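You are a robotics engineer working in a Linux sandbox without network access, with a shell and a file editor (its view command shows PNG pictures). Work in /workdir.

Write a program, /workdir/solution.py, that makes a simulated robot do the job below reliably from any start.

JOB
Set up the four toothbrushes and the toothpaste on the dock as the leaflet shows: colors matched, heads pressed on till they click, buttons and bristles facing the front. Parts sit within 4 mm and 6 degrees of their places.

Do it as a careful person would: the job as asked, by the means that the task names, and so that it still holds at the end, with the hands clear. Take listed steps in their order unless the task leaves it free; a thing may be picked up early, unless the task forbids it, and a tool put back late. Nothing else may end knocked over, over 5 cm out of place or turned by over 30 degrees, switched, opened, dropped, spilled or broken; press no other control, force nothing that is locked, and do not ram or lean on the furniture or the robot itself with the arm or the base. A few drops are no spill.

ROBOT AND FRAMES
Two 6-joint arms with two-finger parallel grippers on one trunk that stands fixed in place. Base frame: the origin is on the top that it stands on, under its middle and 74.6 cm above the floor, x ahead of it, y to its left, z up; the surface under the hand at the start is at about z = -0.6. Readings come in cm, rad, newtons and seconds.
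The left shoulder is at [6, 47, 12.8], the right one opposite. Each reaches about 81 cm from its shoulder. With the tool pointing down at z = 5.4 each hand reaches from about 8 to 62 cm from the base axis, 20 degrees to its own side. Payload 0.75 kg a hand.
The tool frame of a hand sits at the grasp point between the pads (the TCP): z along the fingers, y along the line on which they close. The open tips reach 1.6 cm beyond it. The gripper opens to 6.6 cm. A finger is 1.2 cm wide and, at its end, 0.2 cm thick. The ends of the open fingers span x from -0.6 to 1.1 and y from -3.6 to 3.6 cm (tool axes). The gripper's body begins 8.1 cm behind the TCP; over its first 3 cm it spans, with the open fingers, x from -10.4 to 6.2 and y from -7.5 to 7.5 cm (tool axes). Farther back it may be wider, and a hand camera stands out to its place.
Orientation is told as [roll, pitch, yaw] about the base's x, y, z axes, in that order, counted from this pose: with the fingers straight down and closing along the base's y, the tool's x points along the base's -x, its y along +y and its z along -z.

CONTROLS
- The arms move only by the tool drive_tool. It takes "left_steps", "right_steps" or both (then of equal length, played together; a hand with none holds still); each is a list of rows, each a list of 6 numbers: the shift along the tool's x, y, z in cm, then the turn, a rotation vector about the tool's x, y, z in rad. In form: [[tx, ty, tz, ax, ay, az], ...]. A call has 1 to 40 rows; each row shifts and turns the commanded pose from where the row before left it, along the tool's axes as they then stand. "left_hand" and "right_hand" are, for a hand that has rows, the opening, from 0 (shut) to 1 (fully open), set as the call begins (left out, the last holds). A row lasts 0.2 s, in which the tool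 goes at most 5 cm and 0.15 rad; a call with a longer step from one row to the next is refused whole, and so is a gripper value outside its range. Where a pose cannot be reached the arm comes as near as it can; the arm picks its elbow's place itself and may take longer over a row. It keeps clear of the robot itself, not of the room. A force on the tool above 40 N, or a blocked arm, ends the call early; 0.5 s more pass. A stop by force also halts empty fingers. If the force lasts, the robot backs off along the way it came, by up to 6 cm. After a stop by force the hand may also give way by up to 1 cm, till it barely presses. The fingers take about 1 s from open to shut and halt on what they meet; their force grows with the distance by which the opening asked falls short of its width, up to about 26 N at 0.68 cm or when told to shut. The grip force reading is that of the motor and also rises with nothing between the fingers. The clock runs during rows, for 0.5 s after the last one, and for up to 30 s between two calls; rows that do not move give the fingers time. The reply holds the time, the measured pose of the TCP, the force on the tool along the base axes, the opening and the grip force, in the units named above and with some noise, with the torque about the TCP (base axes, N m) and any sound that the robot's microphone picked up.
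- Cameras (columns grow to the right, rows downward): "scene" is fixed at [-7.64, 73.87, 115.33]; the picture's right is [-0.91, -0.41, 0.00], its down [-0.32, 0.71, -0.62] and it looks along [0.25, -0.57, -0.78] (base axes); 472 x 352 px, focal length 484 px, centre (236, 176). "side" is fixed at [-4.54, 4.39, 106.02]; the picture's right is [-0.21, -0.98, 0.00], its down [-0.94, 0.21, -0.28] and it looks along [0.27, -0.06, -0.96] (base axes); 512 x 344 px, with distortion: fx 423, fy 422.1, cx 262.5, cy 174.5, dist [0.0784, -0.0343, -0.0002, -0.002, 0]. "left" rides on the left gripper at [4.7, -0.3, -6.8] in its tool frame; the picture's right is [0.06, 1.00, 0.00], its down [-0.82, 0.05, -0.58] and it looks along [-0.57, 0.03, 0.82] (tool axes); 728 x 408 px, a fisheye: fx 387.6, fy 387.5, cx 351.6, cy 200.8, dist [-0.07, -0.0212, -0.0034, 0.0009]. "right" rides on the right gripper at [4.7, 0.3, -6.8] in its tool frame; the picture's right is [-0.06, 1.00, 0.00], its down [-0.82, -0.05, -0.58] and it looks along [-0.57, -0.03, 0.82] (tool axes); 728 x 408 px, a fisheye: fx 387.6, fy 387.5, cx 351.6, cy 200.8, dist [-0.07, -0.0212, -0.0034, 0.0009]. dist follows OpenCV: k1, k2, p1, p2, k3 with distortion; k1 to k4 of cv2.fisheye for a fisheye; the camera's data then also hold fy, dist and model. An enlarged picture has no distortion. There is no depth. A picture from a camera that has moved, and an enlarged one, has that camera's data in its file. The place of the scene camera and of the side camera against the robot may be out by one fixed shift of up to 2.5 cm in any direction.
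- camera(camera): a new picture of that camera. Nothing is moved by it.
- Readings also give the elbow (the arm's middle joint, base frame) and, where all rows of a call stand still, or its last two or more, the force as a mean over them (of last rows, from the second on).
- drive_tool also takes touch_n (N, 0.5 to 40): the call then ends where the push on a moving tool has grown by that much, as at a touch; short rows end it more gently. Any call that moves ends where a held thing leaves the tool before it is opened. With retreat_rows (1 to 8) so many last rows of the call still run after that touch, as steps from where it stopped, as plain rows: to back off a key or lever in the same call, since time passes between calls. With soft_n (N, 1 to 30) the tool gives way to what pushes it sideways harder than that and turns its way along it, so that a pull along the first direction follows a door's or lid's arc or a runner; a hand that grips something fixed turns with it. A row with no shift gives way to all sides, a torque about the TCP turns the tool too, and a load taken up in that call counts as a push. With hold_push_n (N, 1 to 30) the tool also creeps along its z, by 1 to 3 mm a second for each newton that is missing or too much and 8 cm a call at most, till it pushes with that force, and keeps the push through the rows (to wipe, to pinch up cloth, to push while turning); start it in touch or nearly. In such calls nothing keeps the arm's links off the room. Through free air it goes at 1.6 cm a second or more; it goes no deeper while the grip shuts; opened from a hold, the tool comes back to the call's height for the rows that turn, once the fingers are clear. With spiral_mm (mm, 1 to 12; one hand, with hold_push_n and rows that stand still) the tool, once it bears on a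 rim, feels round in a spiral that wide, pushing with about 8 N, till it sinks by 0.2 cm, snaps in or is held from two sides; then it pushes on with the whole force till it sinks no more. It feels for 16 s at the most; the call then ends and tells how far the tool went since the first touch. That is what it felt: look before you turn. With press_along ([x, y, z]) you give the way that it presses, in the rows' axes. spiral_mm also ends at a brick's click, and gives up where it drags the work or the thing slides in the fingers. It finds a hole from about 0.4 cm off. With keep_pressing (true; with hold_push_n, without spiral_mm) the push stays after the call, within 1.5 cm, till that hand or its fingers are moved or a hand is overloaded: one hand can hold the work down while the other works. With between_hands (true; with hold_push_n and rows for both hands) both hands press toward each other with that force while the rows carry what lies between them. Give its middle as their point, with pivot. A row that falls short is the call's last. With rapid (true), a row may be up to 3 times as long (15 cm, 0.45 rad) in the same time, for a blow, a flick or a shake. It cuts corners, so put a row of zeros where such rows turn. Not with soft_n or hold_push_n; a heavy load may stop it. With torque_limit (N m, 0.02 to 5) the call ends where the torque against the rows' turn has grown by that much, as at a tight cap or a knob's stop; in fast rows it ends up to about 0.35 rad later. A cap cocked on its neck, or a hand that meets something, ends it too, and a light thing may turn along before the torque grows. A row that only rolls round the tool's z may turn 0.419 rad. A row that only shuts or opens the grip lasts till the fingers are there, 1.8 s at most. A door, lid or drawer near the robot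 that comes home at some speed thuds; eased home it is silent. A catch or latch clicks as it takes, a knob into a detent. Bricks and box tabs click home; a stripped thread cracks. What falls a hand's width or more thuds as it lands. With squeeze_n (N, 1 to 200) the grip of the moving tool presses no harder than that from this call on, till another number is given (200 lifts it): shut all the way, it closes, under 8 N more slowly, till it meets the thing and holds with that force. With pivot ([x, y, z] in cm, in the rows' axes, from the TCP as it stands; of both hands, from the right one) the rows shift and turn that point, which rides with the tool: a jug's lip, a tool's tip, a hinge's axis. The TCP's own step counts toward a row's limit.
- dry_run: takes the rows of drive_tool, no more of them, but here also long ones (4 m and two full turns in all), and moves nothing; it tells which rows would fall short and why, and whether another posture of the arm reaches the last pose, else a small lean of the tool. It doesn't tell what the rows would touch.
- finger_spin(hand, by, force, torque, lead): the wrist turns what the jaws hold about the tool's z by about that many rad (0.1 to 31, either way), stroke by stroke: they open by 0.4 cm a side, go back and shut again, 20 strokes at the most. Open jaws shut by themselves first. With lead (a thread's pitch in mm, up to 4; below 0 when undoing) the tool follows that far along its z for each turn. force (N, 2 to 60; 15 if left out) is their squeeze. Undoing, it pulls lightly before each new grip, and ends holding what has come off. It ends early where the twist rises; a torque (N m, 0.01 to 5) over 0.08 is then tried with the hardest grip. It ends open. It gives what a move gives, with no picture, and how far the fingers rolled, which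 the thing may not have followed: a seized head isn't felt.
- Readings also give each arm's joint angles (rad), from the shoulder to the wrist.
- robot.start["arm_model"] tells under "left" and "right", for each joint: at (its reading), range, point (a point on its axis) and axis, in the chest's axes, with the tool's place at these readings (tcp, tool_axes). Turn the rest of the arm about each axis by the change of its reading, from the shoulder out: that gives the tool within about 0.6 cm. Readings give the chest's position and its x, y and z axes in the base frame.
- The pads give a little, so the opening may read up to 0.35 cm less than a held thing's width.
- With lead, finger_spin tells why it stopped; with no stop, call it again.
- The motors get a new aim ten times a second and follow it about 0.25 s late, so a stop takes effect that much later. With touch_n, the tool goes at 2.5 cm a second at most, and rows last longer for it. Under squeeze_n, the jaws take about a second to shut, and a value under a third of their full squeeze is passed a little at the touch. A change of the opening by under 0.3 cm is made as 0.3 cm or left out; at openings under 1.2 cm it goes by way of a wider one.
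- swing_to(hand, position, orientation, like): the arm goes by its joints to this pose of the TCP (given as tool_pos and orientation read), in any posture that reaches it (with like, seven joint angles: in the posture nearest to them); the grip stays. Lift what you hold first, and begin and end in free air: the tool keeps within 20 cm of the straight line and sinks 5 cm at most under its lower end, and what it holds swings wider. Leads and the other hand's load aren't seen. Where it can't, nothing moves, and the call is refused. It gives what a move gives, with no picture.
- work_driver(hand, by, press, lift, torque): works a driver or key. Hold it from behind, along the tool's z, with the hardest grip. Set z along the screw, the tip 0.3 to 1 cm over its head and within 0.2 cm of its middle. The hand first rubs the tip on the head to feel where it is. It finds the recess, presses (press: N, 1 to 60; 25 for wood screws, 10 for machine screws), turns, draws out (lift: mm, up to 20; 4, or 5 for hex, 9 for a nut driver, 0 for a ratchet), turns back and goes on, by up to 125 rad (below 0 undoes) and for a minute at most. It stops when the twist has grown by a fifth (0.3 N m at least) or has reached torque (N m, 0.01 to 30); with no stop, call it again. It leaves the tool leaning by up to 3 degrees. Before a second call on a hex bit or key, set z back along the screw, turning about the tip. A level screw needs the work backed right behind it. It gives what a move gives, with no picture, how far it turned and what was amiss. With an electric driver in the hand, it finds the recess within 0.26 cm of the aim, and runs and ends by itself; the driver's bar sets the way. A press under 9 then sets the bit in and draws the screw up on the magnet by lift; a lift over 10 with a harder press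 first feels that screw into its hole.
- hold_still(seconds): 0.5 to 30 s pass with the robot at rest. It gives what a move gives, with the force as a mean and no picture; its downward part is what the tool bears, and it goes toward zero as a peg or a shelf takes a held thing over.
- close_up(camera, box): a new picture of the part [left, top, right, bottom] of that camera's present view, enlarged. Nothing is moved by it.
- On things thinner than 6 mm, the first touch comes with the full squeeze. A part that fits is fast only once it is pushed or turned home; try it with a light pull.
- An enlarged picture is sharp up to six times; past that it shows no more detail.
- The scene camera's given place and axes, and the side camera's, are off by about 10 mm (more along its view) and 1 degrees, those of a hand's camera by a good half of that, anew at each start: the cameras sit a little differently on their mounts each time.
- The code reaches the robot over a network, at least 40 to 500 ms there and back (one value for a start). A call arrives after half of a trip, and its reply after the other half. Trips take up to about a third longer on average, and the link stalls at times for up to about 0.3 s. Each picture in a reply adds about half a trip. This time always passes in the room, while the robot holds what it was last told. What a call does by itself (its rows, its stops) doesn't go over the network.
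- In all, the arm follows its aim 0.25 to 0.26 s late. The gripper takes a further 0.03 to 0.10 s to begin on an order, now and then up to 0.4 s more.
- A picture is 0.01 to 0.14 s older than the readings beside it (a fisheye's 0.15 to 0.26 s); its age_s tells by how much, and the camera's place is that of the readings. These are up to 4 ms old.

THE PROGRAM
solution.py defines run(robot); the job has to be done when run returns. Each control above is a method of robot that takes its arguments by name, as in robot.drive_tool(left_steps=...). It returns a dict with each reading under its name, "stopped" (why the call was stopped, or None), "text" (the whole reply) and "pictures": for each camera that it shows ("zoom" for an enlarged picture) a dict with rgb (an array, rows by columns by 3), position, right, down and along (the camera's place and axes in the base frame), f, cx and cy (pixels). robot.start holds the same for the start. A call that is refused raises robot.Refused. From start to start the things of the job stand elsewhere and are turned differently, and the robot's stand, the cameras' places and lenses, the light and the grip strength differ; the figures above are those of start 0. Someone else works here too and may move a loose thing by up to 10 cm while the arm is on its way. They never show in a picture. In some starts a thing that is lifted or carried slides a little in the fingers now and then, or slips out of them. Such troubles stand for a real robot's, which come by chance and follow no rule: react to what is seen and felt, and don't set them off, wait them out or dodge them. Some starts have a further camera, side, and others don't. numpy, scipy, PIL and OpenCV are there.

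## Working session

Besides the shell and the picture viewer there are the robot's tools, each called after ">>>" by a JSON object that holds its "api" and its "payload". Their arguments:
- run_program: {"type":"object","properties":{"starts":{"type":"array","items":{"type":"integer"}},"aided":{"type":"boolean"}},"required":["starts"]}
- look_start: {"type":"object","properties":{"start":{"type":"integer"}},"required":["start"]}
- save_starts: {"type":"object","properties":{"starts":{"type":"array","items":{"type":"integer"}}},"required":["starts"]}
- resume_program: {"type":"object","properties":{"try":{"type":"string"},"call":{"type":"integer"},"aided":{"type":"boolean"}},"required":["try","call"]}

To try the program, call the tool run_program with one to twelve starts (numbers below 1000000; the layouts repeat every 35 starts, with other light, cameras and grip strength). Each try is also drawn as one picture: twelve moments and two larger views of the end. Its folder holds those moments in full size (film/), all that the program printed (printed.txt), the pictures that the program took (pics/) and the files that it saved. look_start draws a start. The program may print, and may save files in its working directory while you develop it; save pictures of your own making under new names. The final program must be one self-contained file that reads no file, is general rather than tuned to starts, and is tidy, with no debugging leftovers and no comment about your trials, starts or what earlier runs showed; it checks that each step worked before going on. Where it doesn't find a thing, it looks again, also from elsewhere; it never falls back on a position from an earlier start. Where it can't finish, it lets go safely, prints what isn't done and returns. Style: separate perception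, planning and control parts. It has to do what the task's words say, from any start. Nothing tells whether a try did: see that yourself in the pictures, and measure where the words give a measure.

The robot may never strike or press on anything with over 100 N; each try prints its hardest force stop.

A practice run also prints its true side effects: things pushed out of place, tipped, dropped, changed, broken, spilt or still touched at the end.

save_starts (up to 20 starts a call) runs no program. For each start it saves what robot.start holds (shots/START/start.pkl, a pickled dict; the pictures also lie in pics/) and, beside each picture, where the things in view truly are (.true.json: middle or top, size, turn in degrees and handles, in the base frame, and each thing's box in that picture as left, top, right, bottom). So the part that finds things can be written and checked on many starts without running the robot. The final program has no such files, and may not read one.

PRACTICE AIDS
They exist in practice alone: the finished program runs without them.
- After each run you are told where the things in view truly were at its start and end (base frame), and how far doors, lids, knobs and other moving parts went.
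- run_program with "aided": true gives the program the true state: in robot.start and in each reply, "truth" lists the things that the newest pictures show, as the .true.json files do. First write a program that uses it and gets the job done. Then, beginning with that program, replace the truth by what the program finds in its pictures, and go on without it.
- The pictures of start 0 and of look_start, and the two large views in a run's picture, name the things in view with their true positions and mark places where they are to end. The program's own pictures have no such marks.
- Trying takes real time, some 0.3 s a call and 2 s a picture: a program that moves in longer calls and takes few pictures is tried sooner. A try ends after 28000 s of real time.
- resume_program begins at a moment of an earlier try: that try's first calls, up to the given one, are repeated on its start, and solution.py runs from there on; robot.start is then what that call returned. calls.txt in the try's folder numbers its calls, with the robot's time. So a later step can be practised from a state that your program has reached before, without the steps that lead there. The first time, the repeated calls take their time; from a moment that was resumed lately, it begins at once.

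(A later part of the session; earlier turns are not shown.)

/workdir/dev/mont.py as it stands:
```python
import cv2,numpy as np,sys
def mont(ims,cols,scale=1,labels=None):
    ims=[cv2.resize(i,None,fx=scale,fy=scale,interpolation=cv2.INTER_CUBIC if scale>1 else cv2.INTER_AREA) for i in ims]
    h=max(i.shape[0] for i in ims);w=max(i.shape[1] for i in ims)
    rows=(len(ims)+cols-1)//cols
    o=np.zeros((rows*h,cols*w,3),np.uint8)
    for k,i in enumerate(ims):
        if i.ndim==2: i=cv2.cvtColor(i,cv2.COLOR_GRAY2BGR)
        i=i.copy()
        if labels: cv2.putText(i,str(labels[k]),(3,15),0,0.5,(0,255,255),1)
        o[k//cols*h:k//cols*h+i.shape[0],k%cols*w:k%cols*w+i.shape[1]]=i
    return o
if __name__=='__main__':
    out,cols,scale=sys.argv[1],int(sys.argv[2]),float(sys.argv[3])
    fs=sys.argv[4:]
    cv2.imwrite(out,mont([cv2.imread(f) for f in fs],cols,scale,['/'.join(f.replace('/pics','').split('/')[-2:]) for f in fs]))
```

```bash
cd /workdir; grep -v "^left_\|^right_\|^chest\|^{" runs/004_start5/printed.txt | cut -c1-170; ls runs/004_start5/pics/*.png; python3 dev/mont.py view/a.png 2 1 runs/004_start5/pics/00[1-9]*.png  runs/004_start5/pics/0[1-9]*.png 2>&1 | tail -1
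```

```text
/workdir/runs/004_start5 ['.link', 'solution.py', 'printed.txt', 'pics'] 2 3.13.15 (main, Aug  5 2026, 12:25:43) [GCC 15.3.0]
0 0.9 [28.48, -20.78, 29.95] [-0.009, 0.01, 0.005] [3.4, 2.5, 4.3] [0.86, -0.01, 0.0, 1.346, 0.003, 1.822, 0.855] 6.6 [] None 0.50
time_s: 0.9
right joints allow a turn about the tool's z of: [2.094, -3.84]
x-8 2.4 [20.66, -20.84, 29.87] [-0.017, 0.01, 0.007] [5.2, 8.7, 6.4] [1.059, -0.161, 0.0, 1.513, 0.002, 1.808, 1.051] 6.6 [] None 1.37
hold 4.1 [20.65, -20.84, 29.87] [-0.017, 0.01, 0.007] [4.7, 7.8, 4.8] [1.059, -0.161, 0.0, 1.513, 0.002, 1.808, 1.052] 6.6 [] None 2.26
0 5.0 [20.65, -20.84, 29.87] [-0.017, 0.01, 0.007] [4.2, 7.1, 4.1] [1.059, -0.161, 0.0, 1.513, 0.002, 1.808, 1.052] 6.6 [] None 2.77
ax0 +1 6.0 [20.54, -20.8, 29.84] [-0.017, 0.01, 0.007] [5.2, 8.5, 6.4] [1.065, -0.161, 0.0, 1.515, 0.002, 1.808, 1.058] 6.6 [] None 3.51
ax0 +1 6.9 [20.54, -20.81, 29.84] [-0.017, 0.01, 0.007] [6.0, 9.3, 6.9] [1.065, -0.161, 0.0, 1.515, 0.002, 1.808, 1.058] 6.6 [] None 3.98
ax0 +1 7.9 [20.32, -20.82, 29.91] [-0.016, 0.011, 0.005] [6.0, 8.0, 6.4] [1.07, -0.164, 0.0, 1.517, 0.002, 1.808, 1.063] 6.6 [] None 4.45
ax0 +1 8.8 [20.27, -20.86, 29.78] [-0.017, 0.011, 0.005] [5.8, 9.2, 6.6] [1.07, -0.168, 0.0, 1.524, 0.002, 1.806, 1.065] 6.6 [] None 4.95
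ax0 +1 9.8 [20.09, -20.75, 29.78] [-0.019, 0.01, 0.005] [2.5, 4.2, 1.0] [1.077, -0.168, 0.0, 1.524, 0.002, 1.806, 1.07] 6.6 [] None 5.48
ax0 +1 10.8 [20.01, -20.7, 29.77] [-0.017, 0.01, 0.005] [6.4, 7.5, 6.1] [1.08, -0.168, 0.0, 1.524, 0.002, 1.806, 1.073] 6.6 [] None 5.96
ax0 +1 11.7 [19.96, -20.7, 29.82] [-0.016, 0.008, 0.007] [5.7, 8.6, 4.6] [1.082, -0.168, 0.0, 1.524, 0.002, 1.806, 1.075] 6.6 [] None 6.54
ax0 +1 12.7 [19.9, -20.72, 29.81] [-0.017, 0.01, 0.007] [5.1, 9.9, 6.9] [1.084, -0.169, 0.0, 1.525, 0.002, 1.806, 1.077] 6.6 [] None 7.02
ax0 +1 13.6 [19.71, -20.71, 29.78] [-0.017, 0.01, 0.007] [5.9, 8.1, 7.3] [1.089, -0.171, 0.0, 1.529, 0.002, 1.806, 1.082] 6.6 [] None 7.50
ax0 +1 14.5 [19.63, -20.77, 29.77] [-0.017, 0.01, 0.007] [5.0, 9.1, 5.9] [1.091, -0.175, 0.0, 1.532, 0.002, 1.805, 1.084] 6.6 [] None 8.03
ax0 -1 15.4 [19.63, -20.77, 29.77] [-0.017, 0.01, 0.007] [4.9, 9.4, 6.2] [1.091, -0.175, 0.0, 1.532, 0.002, 1.805, 1.084] 6.6 [] None 8.52
ax0 -1 16.4 [19.63, -20.77, 29.77] [-0.017, 0.01, 0.007] [2.3, 4.1, 0.5] [1.091, -0.175, 0.0, 1.532, 0.002, 1.805, 1.084] 6.6 [] None 9.01
ax0 -1 17.3 [19.63, -20.78, 29.77] [-0.017, 0.01, 0.007] [0.1, 2.4, -1.2] [1.091, -0.175, 0.0, 1.532, 0.002, 1.805, 1.084] 6.6 [] None 9.57
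ax0 -1 18.2 [19.7, -20.82, 29.76] [-0.017, 0.01, 0.005] [0.9, 3.0, 0.6] [1.087, -0.175, 0.0, 1.532, 0.002, 1.805, 1.082] 6.6 [] None 10.03
ax0 -1 19.2 [19.7, -20.82, 29.76] [-0.017, 0.01, 0.005] [1.3, 3.6, 2.7] [1.087, -0.175, 0.0, 1.532, 0.002, 1.805, 1.082] 6.6 [] None 10.48
ax0 -1 20.1 [19.84, -20.88, 29.76] [-0.017, 0.01, 0.005] [-0.5, -0.4, -0.5] [1.084, -0.175, 0.0, 1.532, 0.002, 1.805, 1.077] 6.6 [] None 10.93
ax0 -1 21.0 [19.9, -20.9, 29.76] [-0.017, 0.01, 0.005] [-2.0, -2.9, -3.8] [1.08, -0.175, 0.0, 1.532, 0.002, 1.805, 1.075] 6.6 [] None 11.40
ax0 -1 22.0 [19.96, -20.94, 29.75] [-0.017, 0.01, 0.005] [-2.2, -3.4, -4.2] [1.079, -0.175, 0.0, 1.532, 0.002, 1.805, 1.073] 6.6 [] None 11.85
ax0 -1 22.9 [20.08, -20.91, 29.93] [-0.012, 0.007, 0.005] [-4.0, -6.0, -5.4] [1.075, -0.175, 0.0, 1.525, 0.002, 1.805, 1.07] 6.6 [] None 12.41
ax0 -1 23.8 [20.21, -20.93, 29.94] [-0.012, 0.007, 0.005] [-4.9, -6.7, -6.0] [1.072, -0.173, 0.0, 1.524, 0.002, 1.805, 1.066] 6.6 [] None 12.87
ax1 +1 24.8 [20.21, -20.92, 29.94] [-0.012, 0.007, 0.005] [-4.4, -6.6, -5.7] [1.072, -0.173, 0.0, 1.524, 0.002, 1.805, 1.066] 6.6 [] None 13.34
ax1 +1 25.7 [20.28, -20.84, 29.98] [-0.01, 0.007, 0.005] [-5.0, -7.2, -6.8] [1.07, -0.171, 0.0, 1.52, 0.002, 1.805, 1.065] 6.6 [] None 13.77
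ax1 +1 26.7 [20.38, -20.64, 30.04] [-0.009, 0.005, 0.005] [-3.4, -7.6, -6.5] [1.07, -0.164, 0.0, 1.511, 0.002, 1.805, 1.065] 6.6 [] None 14.22
ax1 +1 27.6 [20.39, -20.61, 29.95] [-0.01, 0.007, 0.005] [-3.0, -7.3, -6.2] [1.07, -0.162, 0.0, 1.511, 0.002, 1.805, 1.065] 6.6 [] None 14.68
ax1 +1 28.5 [20.42, -20.47, 30.0] [-0.008, 0.005, 0.005] [-3.3, -6.6, -6.3] [1.072, -0.159, 0.0, 1.508, 0.002, 1.805, 1.066] 6.6 [] None 15.26
ax1 +1 29.5 [20.42, -20.47, 30.0] [-0.008, 0.005, 0.005] [-2.3, -4.8, -2.9] [1.072, -0.159, 0.0, 1.508, 0.002, 1.805, 1.066] 6.6 [] None 15.71
ax1 +1 30.4 [20.41, -20.38, 29.91] [-0.013, 0.007, 0.005] [-4.1, -7.9, -6.6] [1.075, -0.155, 0.0, 1.506, 0.002, 1.805, 1.068] 6.6 [] None 16.15
ax1 +1 31.3 [20.38, -20.27, 29.93] [-0.011, 0.007, 0.005] [-3.3, -8.1, -6.3] [1.077, -0.152, 0.0, 1.503, 0.002, 1.805, 1.07] 6.6 [] None 16.62
ax1 +1 32.2 [20.38, -20.16, 29.95] [-0.011, 0.007, 0.005] [-3.0, -7.3, -6.6] [1.079, -0.15, 0.0, 1.499, 0.002, 1.805, 1.072] 6.6 [] None 17.09
ax1 +1 33.2 [20.45, -19.96, 29.97] [-0.011, 0.005, 0.005] [-4.1, -7.4, -7.9] [1.08, -0.143, 0.0, 1.492, 0.002, 1.805, 1.073] 6.6 [] None 17.55
ax1 -1 34.1 [20.42, -19.94, 29.97] [-0.011, 0.005, 0.005] [-0.3, -1.4, 1.2] [1.08, -0.143, 0.0, 1.492, 0.002, 1.805, 1.075] 6.6 [] None 18.12
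ax1 -1 35.0 [20.42, -19.95, 29.98] [-0.011, 0.005, 0.005] [0.9, 2.7, 0.0] [1.08, -0.143, 0.0, 1.492, 0.002, 1.805, 1.075] 6.6 [] None 18.60
ax1 -1 35.9 [20.48, -19.98, 29.98] [-0.011, 0.005, 0.005] [1.7, 4.3, 2.5] [1.079, -0.143, 0.0, 1.492, 0.002, 1.805, 1.073] 6.6 [] None 19.07
ax1 -1 36.9 [20.5, -20.0, 29.97] [-0.01, 0.007, 0.005] [3.3, 7.4, 5.2] [1.077, -0.143, 0.0, 1.492, 0.002, 1.805, 1.072] 6.6 [] None 19.55
ax1 -1 37.8 [20.47, -20.08, 29.83] [-0.014, 0.009, 0.005] [5.5, 9.3, 5.8] [1.077, -0.143, 0.0, 1.497, 0.002, 1.805, 1.072] 6.6 [] None 20.04
ax1 -1 38.7 [20.43, -20.15, 29.74] [-0.016, 0.009, 0.005] [4.8, 8.8, 5.5] [1.077, -0.145, 0.0, 1.501, 0.002, 1.805, 1.072] 6.6 [] None 20.50
ax1 -1 39.6 [20.43, -20.29, 29.82] [-0.014, 0.009, 0.005] [4.7, 8.0, 4.0] [1.075, -0.15, 0.0, 1.504, 0.002, 1.805, 1.07] 6.6 [] None 21.10
ax1 -1 40.6 [20.51, -20.42, 29.81] [-0.016, 0.009, 0.005] [4.3, 10.0, 5.9] [1.072, -0.152, 0.0, 1.508, 0.002, 1.805, 1.066] 6.6 [] None 21.56
ax1 -1 41.5 [20.45, -20.5, 29.72] [-0.017, 0.01, 0.005] [4.9, 9.5, 6.0] [1.07, -0.155, 0.0, 1.511, 0.002, 1.805, 1.065] 6.6 [] None 22.05
ax1 -1 42.4 [20.4, -20.63, 29.71] [-0.019, 0.011, 0.006] [5.8, 9.7, 7.4] [1.07, -0.159, 0.0, 1.518, 0.002, 1.805, 1.065] 6.6 [] None 22.51
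ax2 +1 43.4 [20.43, -20.67, 29.69] [-0.019, 0.011, 0.006] [4.6, 9.7, 6.5] [1.068, -0.159, 0.0, 1.518, 0.002, 1.803, 1.063] 6.6 [] None 22.98
ax2 +1 44.4 [20.43, -20.7, 29.63] [-0.019, 0.011, 0.006] [4.7, 9.4, 7.3] [1.068, -0.161, 0.0, 1.522, 0.002, 1.801, 1.063] 6.6 [] None 23.50
ax2 +1 45.4 [20.44, -20.64, 29.54] [-0.016, 0.01, 0.005] [4.8, 7.9, 7.6] [1.068, -0.161, 0.0, 1.525, 0.002, 1.796, 1.063] 6.6 [] None 24.08
ax2 +1 46.3 [20.47, -20.69, 29.4] [-0.017, 0.01, 0.005] [3.8, 9.7, 6.0] [1.066, -0.161, 0.0, 1.531, 0.002, 1.794, 1.061] 6.6 [] None 24.54
ax2 +1 47.2 [20.47, -20.7, 29.36] [-0.017, 0.01, 0.005] [5.2, 9.2, 6.6] [1.066, -0.162, 0.0, 1.532, 0.002, 1.792, 1.061] 6.6 [] None 25.01
ax2 +1 48.1 [20.5, -20.69, 29.32] [-0.017, 0.01, 0.005] [5.8, 9.8, 5.9] [1.066, -0.162, 0.0, 1.534, 0.002, 1.789, 1.061] 6.6 [] None 25.48
ax2 +1 49.1 [20.52, -20.64, 29.25] [-0.016, 0.009, 0.005] [3.5, 8.2, 5.8] [1.066, -0.162, 0.0, 1.536, 0.002, 1.785, 1.061] 6.6 [] None 25.97
ax2 +1 50.0 [20.52, -20.62, 29.15] [-0.017, 0.01, 0.005] [5.4, 7.9, 6.2] [1.066, -0.162, 0.0, 1.539, 0.002, 1.784, 1.061] 6.6 [] None 26.45
ax2 +1 50.9 [20.51, -20.66, 28.99] [-0.017, 0.01, 0.005] [5.0, 9.3, 6.5] [1.066, -0.162, 0.0, 1.546, 0.002, 1.778, 1.061] 6.6 [] None 27.04
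ax2 +1 51.8 [20.48, -20.71, 28.93] [-0.017, 0.01, 0.005] [5.1, 9.1, 5.8] [1.066, -0.164, 0.0, 1.55, 0.002, 1.777, 1.061] 6.6 [] None 27.50
ax2 -1 52.8 [20.48, -20.72, 28.94] [-0.017, 0.01, 0.005] [3.1, 6.1, 0.3] [1.066, -0.166, 0.0, 1.55, 0.002, 1.777, 1.061] 6.6 [] None 27.99
ax2 -1 53.7 [20.48, -20.72, 28.94] [-0.017, 0.01, 0.005] [2.8, 5.4, 0.1] [1.066, -0.166, 0.0, 1.55, 0.002, 1.777, 1.061] 6.6 [] None 28.44
ax2 -1 54.6 [20.49, -20.76, 28.95] [-0.019, 0.012, 0.005] [2.2, 4.6, -2.2] [1.065, -0.166, 0.0, 1.55, 0.002, 1.78, 1.059] 6.6 [] None 28.90
ax2 -1 55.5 [20.49, -20.77, 28.94] [-0.021, 0.012, 0.005] [0.3, 1.1, -5.1] [1.065, -0.166, 0.0, 1.55, 0.002, 1.78, 1.059] 6.6 [] None 29.37
ax2 -1 56.5 [20.5, -20.79, 29.05] [-0.019, 0.012, 0.005] [0.4, -0.5, -6.0] [1.066, -0.166, 0.0, 1.546, 0.002, 1.784, 1.059] 6.6 [] None 29.95
ax2 -1 57.4 [20.48, -20.79, 29.22] [-0.018, 0.011, 0.005] [-0.8, -0.4, -5.6] [1.066, -0.166, 0.0, 1.541, 0.002, 1.787, 1.059] 6.6 [] None 30.45
ax2 -1 58.3 [20.46, -20.8, 29.35] [-0.018, 0.011, 0.005] [-0.4, 0.0, -5.4] [1.065, -0.166, 0.0, 1.536, 0.002, 1.792, 1.059] 6.6 [] None 30.94
ax2 -1 59.3 [20.46, -20.8, 29.35] [-0.018, 0.011, 0.005] [-1.3, -0.2, -5.9] [1.065, -0.166, 0.0, 1.536, 0.002, 1.792, 1.059] 6.6 [] None 31.43
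ax2 -1 60.2 [20.48, -20.81, 29.58] [-0.016, 0.011, 0.005] [-2.5, -2.9, -6.3] [1.065, -0.166, 0.0, 1.527, 0.002, 1.798, 1.059] 6.6 [] None 31.91
ax2 -1 61.1 [20.48, -20.82, 29.82] [-0.014, 0.009, 0.005] [-1.5, -3.1, -6.8] [1.065, -0.166, 0.0, 1.52, 0.002, 1.803, 1.059] 6.6 [] None 32.42
swing 62.9 [29.99, -24.85, 24.37] [-0.002, -0.471, 0.599] [5.1, 6.6, 4.3] [0.803, -0.403, 0.0, 1.993, -0.105, 1.093, 0.23] 6.6 [] None 33.47
time_s: 62.9
hold 66.6 [29.99, -24.85, 24.36] [-0.002, -0.471, 0.599] [5.5, 7.2, 4.9] [0.803, -0.403, 0.0, 1.993, -0.105, 1.091, 0.23] 6.6 [] None 35.16
runs/004_start5/pics/000_left.png
runs/004_start5/pics/000_right.png
runs/004_start5/pics/000_scene.png
runs/004_start5/pics/000_side.png
runs/004_start5/pics/080_right.png
runs/004_start5/pics/081_zoom.png
runs/004_start5/pics/082_zoom.png
runs/004_start5/pics/083_zoom.png
```

```bash
cd /workdir; python3 dev/mont.py view/a.png 2 1 runs/004_start5/pics/08*.png; cat runs/004_start5/pics/080_right.json
```

```text
{"position": [23.7, -28.77, 28.42], "right": [-0.5178, 0.8551, 0.025], "down": [0.4111, 0.223, 0.8839], "along": [0.7503, 0.4681, -0.467], "f": 387.6, "cx": 351.6, "cy": 200.8, "fy": 387.5, "dist": [-0.07, -0.0212, -0.0034, 0.0009], "model": "fisheye", "age_s": 0.181}
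```

View /workdir/view/a.png

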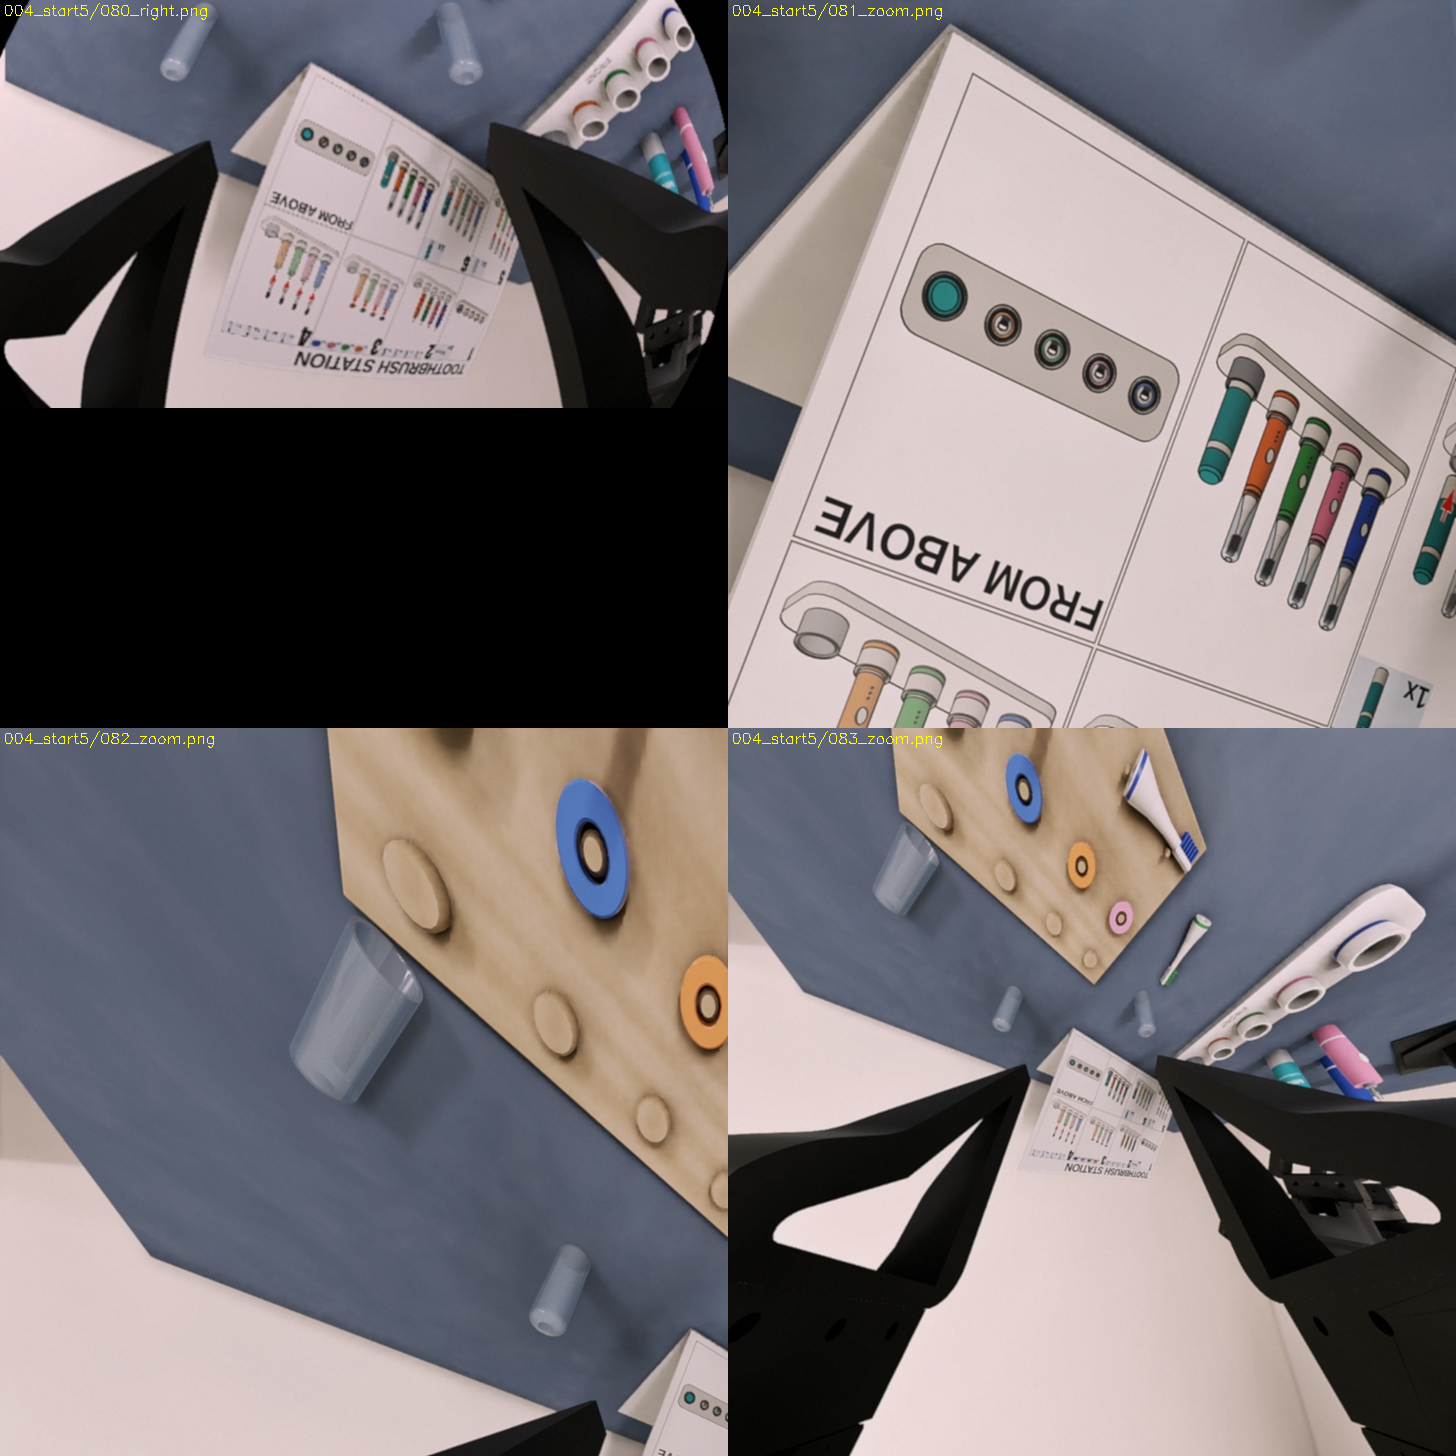

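View /workdir/runs/004_start5/film.png

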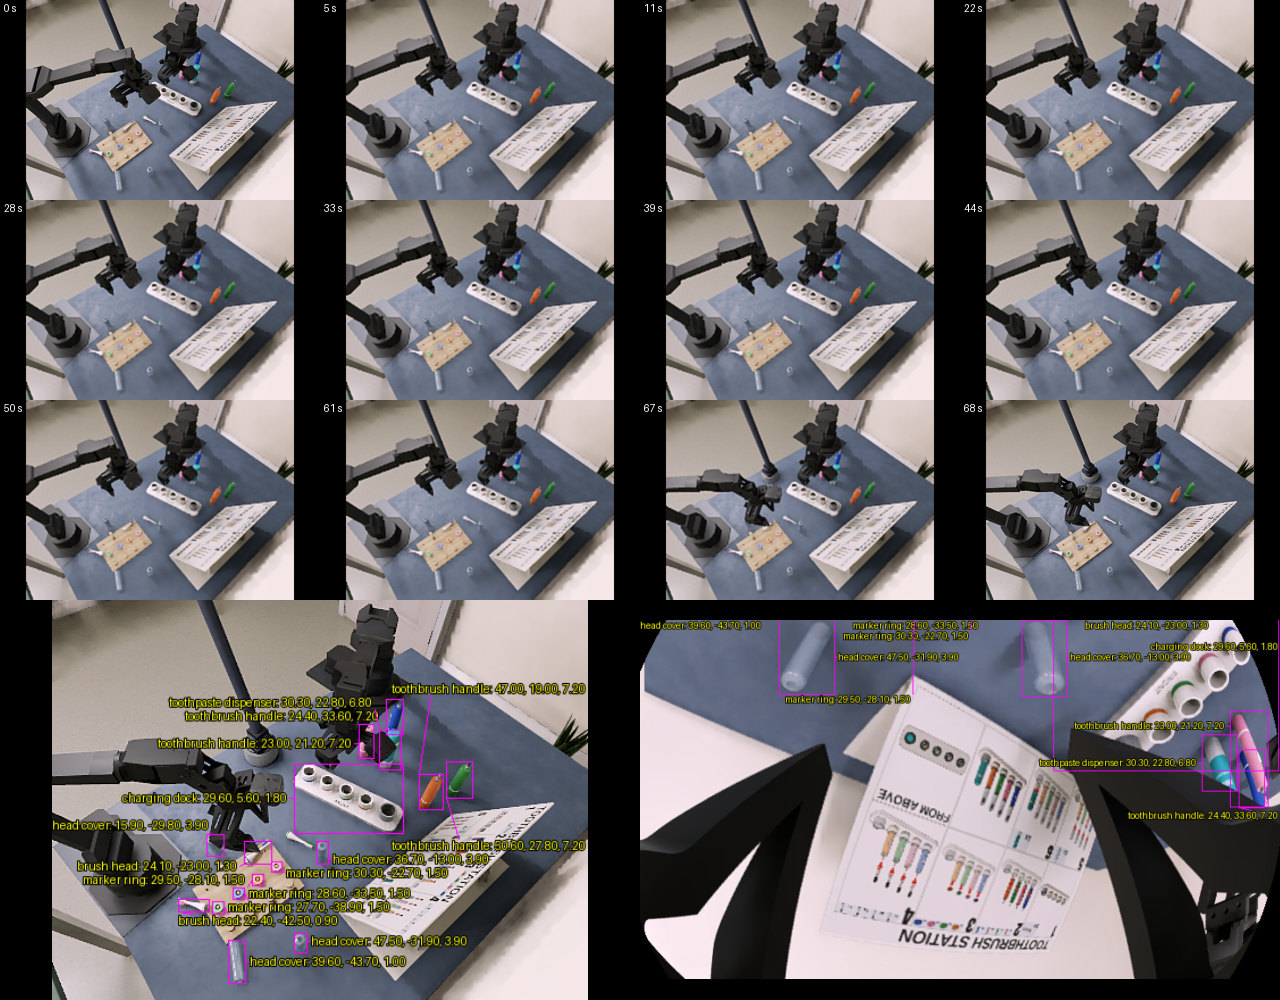

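```bash
cd /workdir
cat > dev/k0.py <<'E'
import numpy as np, cv2, pickle
from scipy.spatial.transform import Rotation as Rot
def rx(a): c,s=np.cos(a),np.sin(a); return np.array([[1,0,0],[0,c,-s],[0,s,c]])
def ry(a): c,s=np.cos(a),np.sin(a); return np.array([[c,0,s],[0,1,0],[-s,0,c]])
def rz(a): c,s=np.cos(a),np.sin(a); return np.array([[c,-s,0],[s,c,0],[0,0,1]])
def T(R=np.eye(3),p=(0,0,0)):
    M=np.eye(4);M[:3,:3]=R;M[:3,3]=p;return M
inv=np.linalg.inv
DOWN=np.diag([-1.,1,-1])
R0=np.array([[0,0,1.],[0,1,0],[-1,0,0]])
SG={'left':np.array([-1,1,1,-1,1,-1.]),'right':np.ones(6)}
SH={'left':np.array([6,47,12.8]),'right':np.array([6,-47,12.8])}
LO=np.array([-3.054,-1.815,0.035,-3.054,-1.8326,-3.054]);HI=np.array([3.054,1.2217,3.1067,3.054,2.199,3.054])
L1=np.hypot(5.955,30);A1=np.arctan2(5.955,30)
def fk(h,q):
    A=rz(q[0]);p=SH[h]+A@ry(q[1])@[5.955,0,30]
    B=A@ry(q[1]+q[2]-np.pi/2);p=p+B[:,0]*30
    C=B@rx(q[3])@ry(q[4])@rx(q[5])
    return T(C@R0,p+C[:,0]*19.97)
def ik(h,M):
    w=M[:3,3]-M[:3,2]*19.97-SH[h]
    q0=np.arctan2(w[1],w[0]);r=np.hypot(w[0],w[1]);d=np.hypot(r,w[2])
    if d>L1+30-.5 or d<12: return []
    q1=np.arctan2(r,w[2])-np.arccos((L1**2+d*d-900)/(2*L1*d))-A1
    q2=np.pi-np.arccos((L1**2+900-d*d)/(2*L1*30))+A1
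    W=(rz(q0)@ry(q1+q2-np.pi/2)).T@M[:3,:3]@R0.T
    out=[]
    for s in (1,-1):
        q=np.array([q0,q1,q2,np.arctan2(s*W[1,0],-s*W[2,0]),s*np.arccos(np.clip(W[0,0],-1,1)),np.arctan2(s*W[0,1],s*W[0,2])])
        if (q>LO+.05).all() and (q<HI-.05).all(): out.append(q)
    return out
def getq(r,h): return np.delete(np.array(r[h+'_joint angles']),2)*SG[h]
def getT(r,h): return T(Rot.from_euler('xyz',r[h+'_orientation']).as_matrix()@DOWN,r[h+'_tool_pos'])
def camT(p): return T(np.array([p['right'],p['down'],p['along']]).T,p['position'])
def swing(robot,h,q):
    M=fk(h,q)
    return robot.swing_to(hand=h,position=M[:3,3].tolist(),orientation=Rot.from_matrix(M[:3,:3]@DOWN).as_euler('xyz').tolist(),like=np.insert(q*SG[h],2,0).tolist())
def tool(p,yaw,pitch,roll=0): return T(rz(np.radians(yaw))@ry(np.radians(pitch))@DOWN@rz(np.radians(roll)),p)
def fish(p,xy):
    xy=np.array(xy,float);r=np.hypot(*xy)+1e-9;t=np.arctan(r);k=p['dist']
    td=t*(1+k[0]*t**2+k[1]*t**4+k[2]*t**6+k[3]*t**8)
    return xy/r*td*[p['f'],p['fy']]+[p['cx'],p['cy']]
def zoom(robot,h,c,half):
    p=robot.start['pictures'][h];H,W=p['rgb'].shape[:2]
    a=fish(p,[c[0]-half,c[1]]);b=fish(p,[c[0]+half,c[1]])
    y=np.clip((a[1]+b[1])/2,8,H-8)
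    box=[int(np.clip(a[0],0,W-20)),int(y-8),int(np.clip(b[0],20,W)),int(y+8)]
    return robot.close_up(camera=h,box=box)['pictures']['zoom']
def lookat(eye,at,up):
    z=np.array(at,float)-eye;z/=np.linalg.norm(z);x=np.cross(up,z);x/=np.linalg.norm(x)
    return T(np.array([x,np.cross(z,x),z]).T,eye)
if __name__=='__main__':
    import glob
    for f in sorted(glob.glob('/workdir/shots/*/start.pkl')):
        s=pickle.load(open(f,'rb'))
        o=f.split('/')[-2]
        for h in SG:
            q=getq(s,h);M=getT(s,h);p=s['pictures'][h]
            m=inv(M)@camT(p)
            o+=' | %s e%.2f %.3f m%s f%s %s'%(np.round(M[:3,3]),np.abs(fk(h,q)-M).max(),np.abs(ik(h,M)[0]-q).max(),np.round(m[:3,3],2),p['f'],p['rgb'].shape[1])
        print(o,s['pictures']['scene']['rgb'].shape[1])
    print(m)
E
python3 dev/k0.py | awk 'NR%3==0 || NR>48'
cat > solution.py <<'E'
import sys; sys.path.insert(0,'/workdir/dev')
from k0 import *
import time
def run(robot):
    s=robot.start;t0=time.time();print(t0)
    mount={h:inv(getT(s,h))@camT(s['pictures'][h]) for h in SG}
    tr=s['truth'];dock=np.array([t for t in tr if t['name']=='charging dock'][0]['centre'])
    park={'left':np.array([0.2,-0.7,1.7,0,1.7,0]),'right':np.array([-0.2,-0.7,1.7,0,1.7,0])}
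    robot.drive_tool(left_steps=[[1.5,1.5,-2.5,0,0,0]]*4,right_steps=[[1.5,-1.5,-2.5,0,0,0]]*4)
    for h in SG: swing(robot,h,park[h])
    rng=np.random.default_rng(1);log=[]
    for h in SG:
        n=0
        while n<30:
            eye=dock+[rng.uniform(-18,8),rng.uniform(-5,30)*(1 if h=='left' else -1),rng.uniform(22,34)]
            a=rng.uniform(-np.pi,np.pi)
            M=lookat(eye,dock+rng.normal(size=3)*[4,4,0],[np.cos(a),np.sin(a),0.5])@inv(mount[h])
            qs=[q for q in ik(h,M) if q[4]>0.25 and abs(q[3])<1.6]
            pts=(M@np.array([[0,0,1.6,1],[-10.4,0,-8,1],[6,0,-7,1],[0,8,-8,1],[0,-8,-8,1],[0,0,-20,1]]).T).T
            if not qs or pts[:,2].min()<20 or pts[:,0].min()<10 or pts[:,0].max()>50: continue
            n+=1
            try: r=swing(robot,h,qs[0])
            except robot.Refused as e: print('refused',e);continue
            c=inv(getT(r,h)@mount[h])@[*dock,1]
            p=zoom(robot,h,c[:2]/c[2],0.62)
            r2=robot.hold_still(seconds=.5)
            print(h,r['time_s'],r['stopped'],np.round(qs[0],2),np.round(getq(r,h)-qs[0],3),np.round(getq(r2,h)-getq(r,h),3))
            log.append(dict(h=h,cmd=qs[0],r=r,r2=r2,p=p))
        swing(robot,h,park[h])
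    pickle.dump(dict(log=log,start=s),open('log.pkl','wb'))
    print(time.time()-t0)
E
```

```text
10 | [34.  9. 20.] e0.01 0.002 m[ 4.6  -0.44 -6.95] f387.6 728 | [ 31. -17.  28.] e0.06 0.002 m[ 4.75  0.32 -6.99] f387.6 728 472
1003 | [35.  5. 21.] e0.05 0.003 m[ 4.63 -0.4  -6.94] f387.6 728 | [ 35. -27.  27.] e0.04 0.001 m[ 4.74  0.31 -6.97] f387.6 728 472
1006 | [34. 10. 23.] e0.01 0.001 m[ 4.6  -0.43 -6.91] f387.6 728 | [ 40. -47.  22.] e0.02 0.001 m[ 4.75  0.31 -6.95] f387.6 728 472
13 | [35.  4. 21.] e0.07 0.002 m[ 4.62 -0.4  -6.92] f387.6 728 | [ 40. -47.  21.] e0.02 0.001 m[ 4.77  0.3  -6.98] f387.6 728 472Traceback (most recent call last):
  File "/workdir/dev/k0.py", line 60, in <module>
    o+=' | %s e%.2f %.3f m%s f%s %s'%(np.round(M[:3,3]),np.abs(fk(h,q)-M).max(),np.abs(ik(h,M)[0]-q).max(),np.round(m[:3,3],2),p['f'],p['rgb'].shape[1])
                                                                                       ~~~~~~~^^^
IndexError: list index out of range
```

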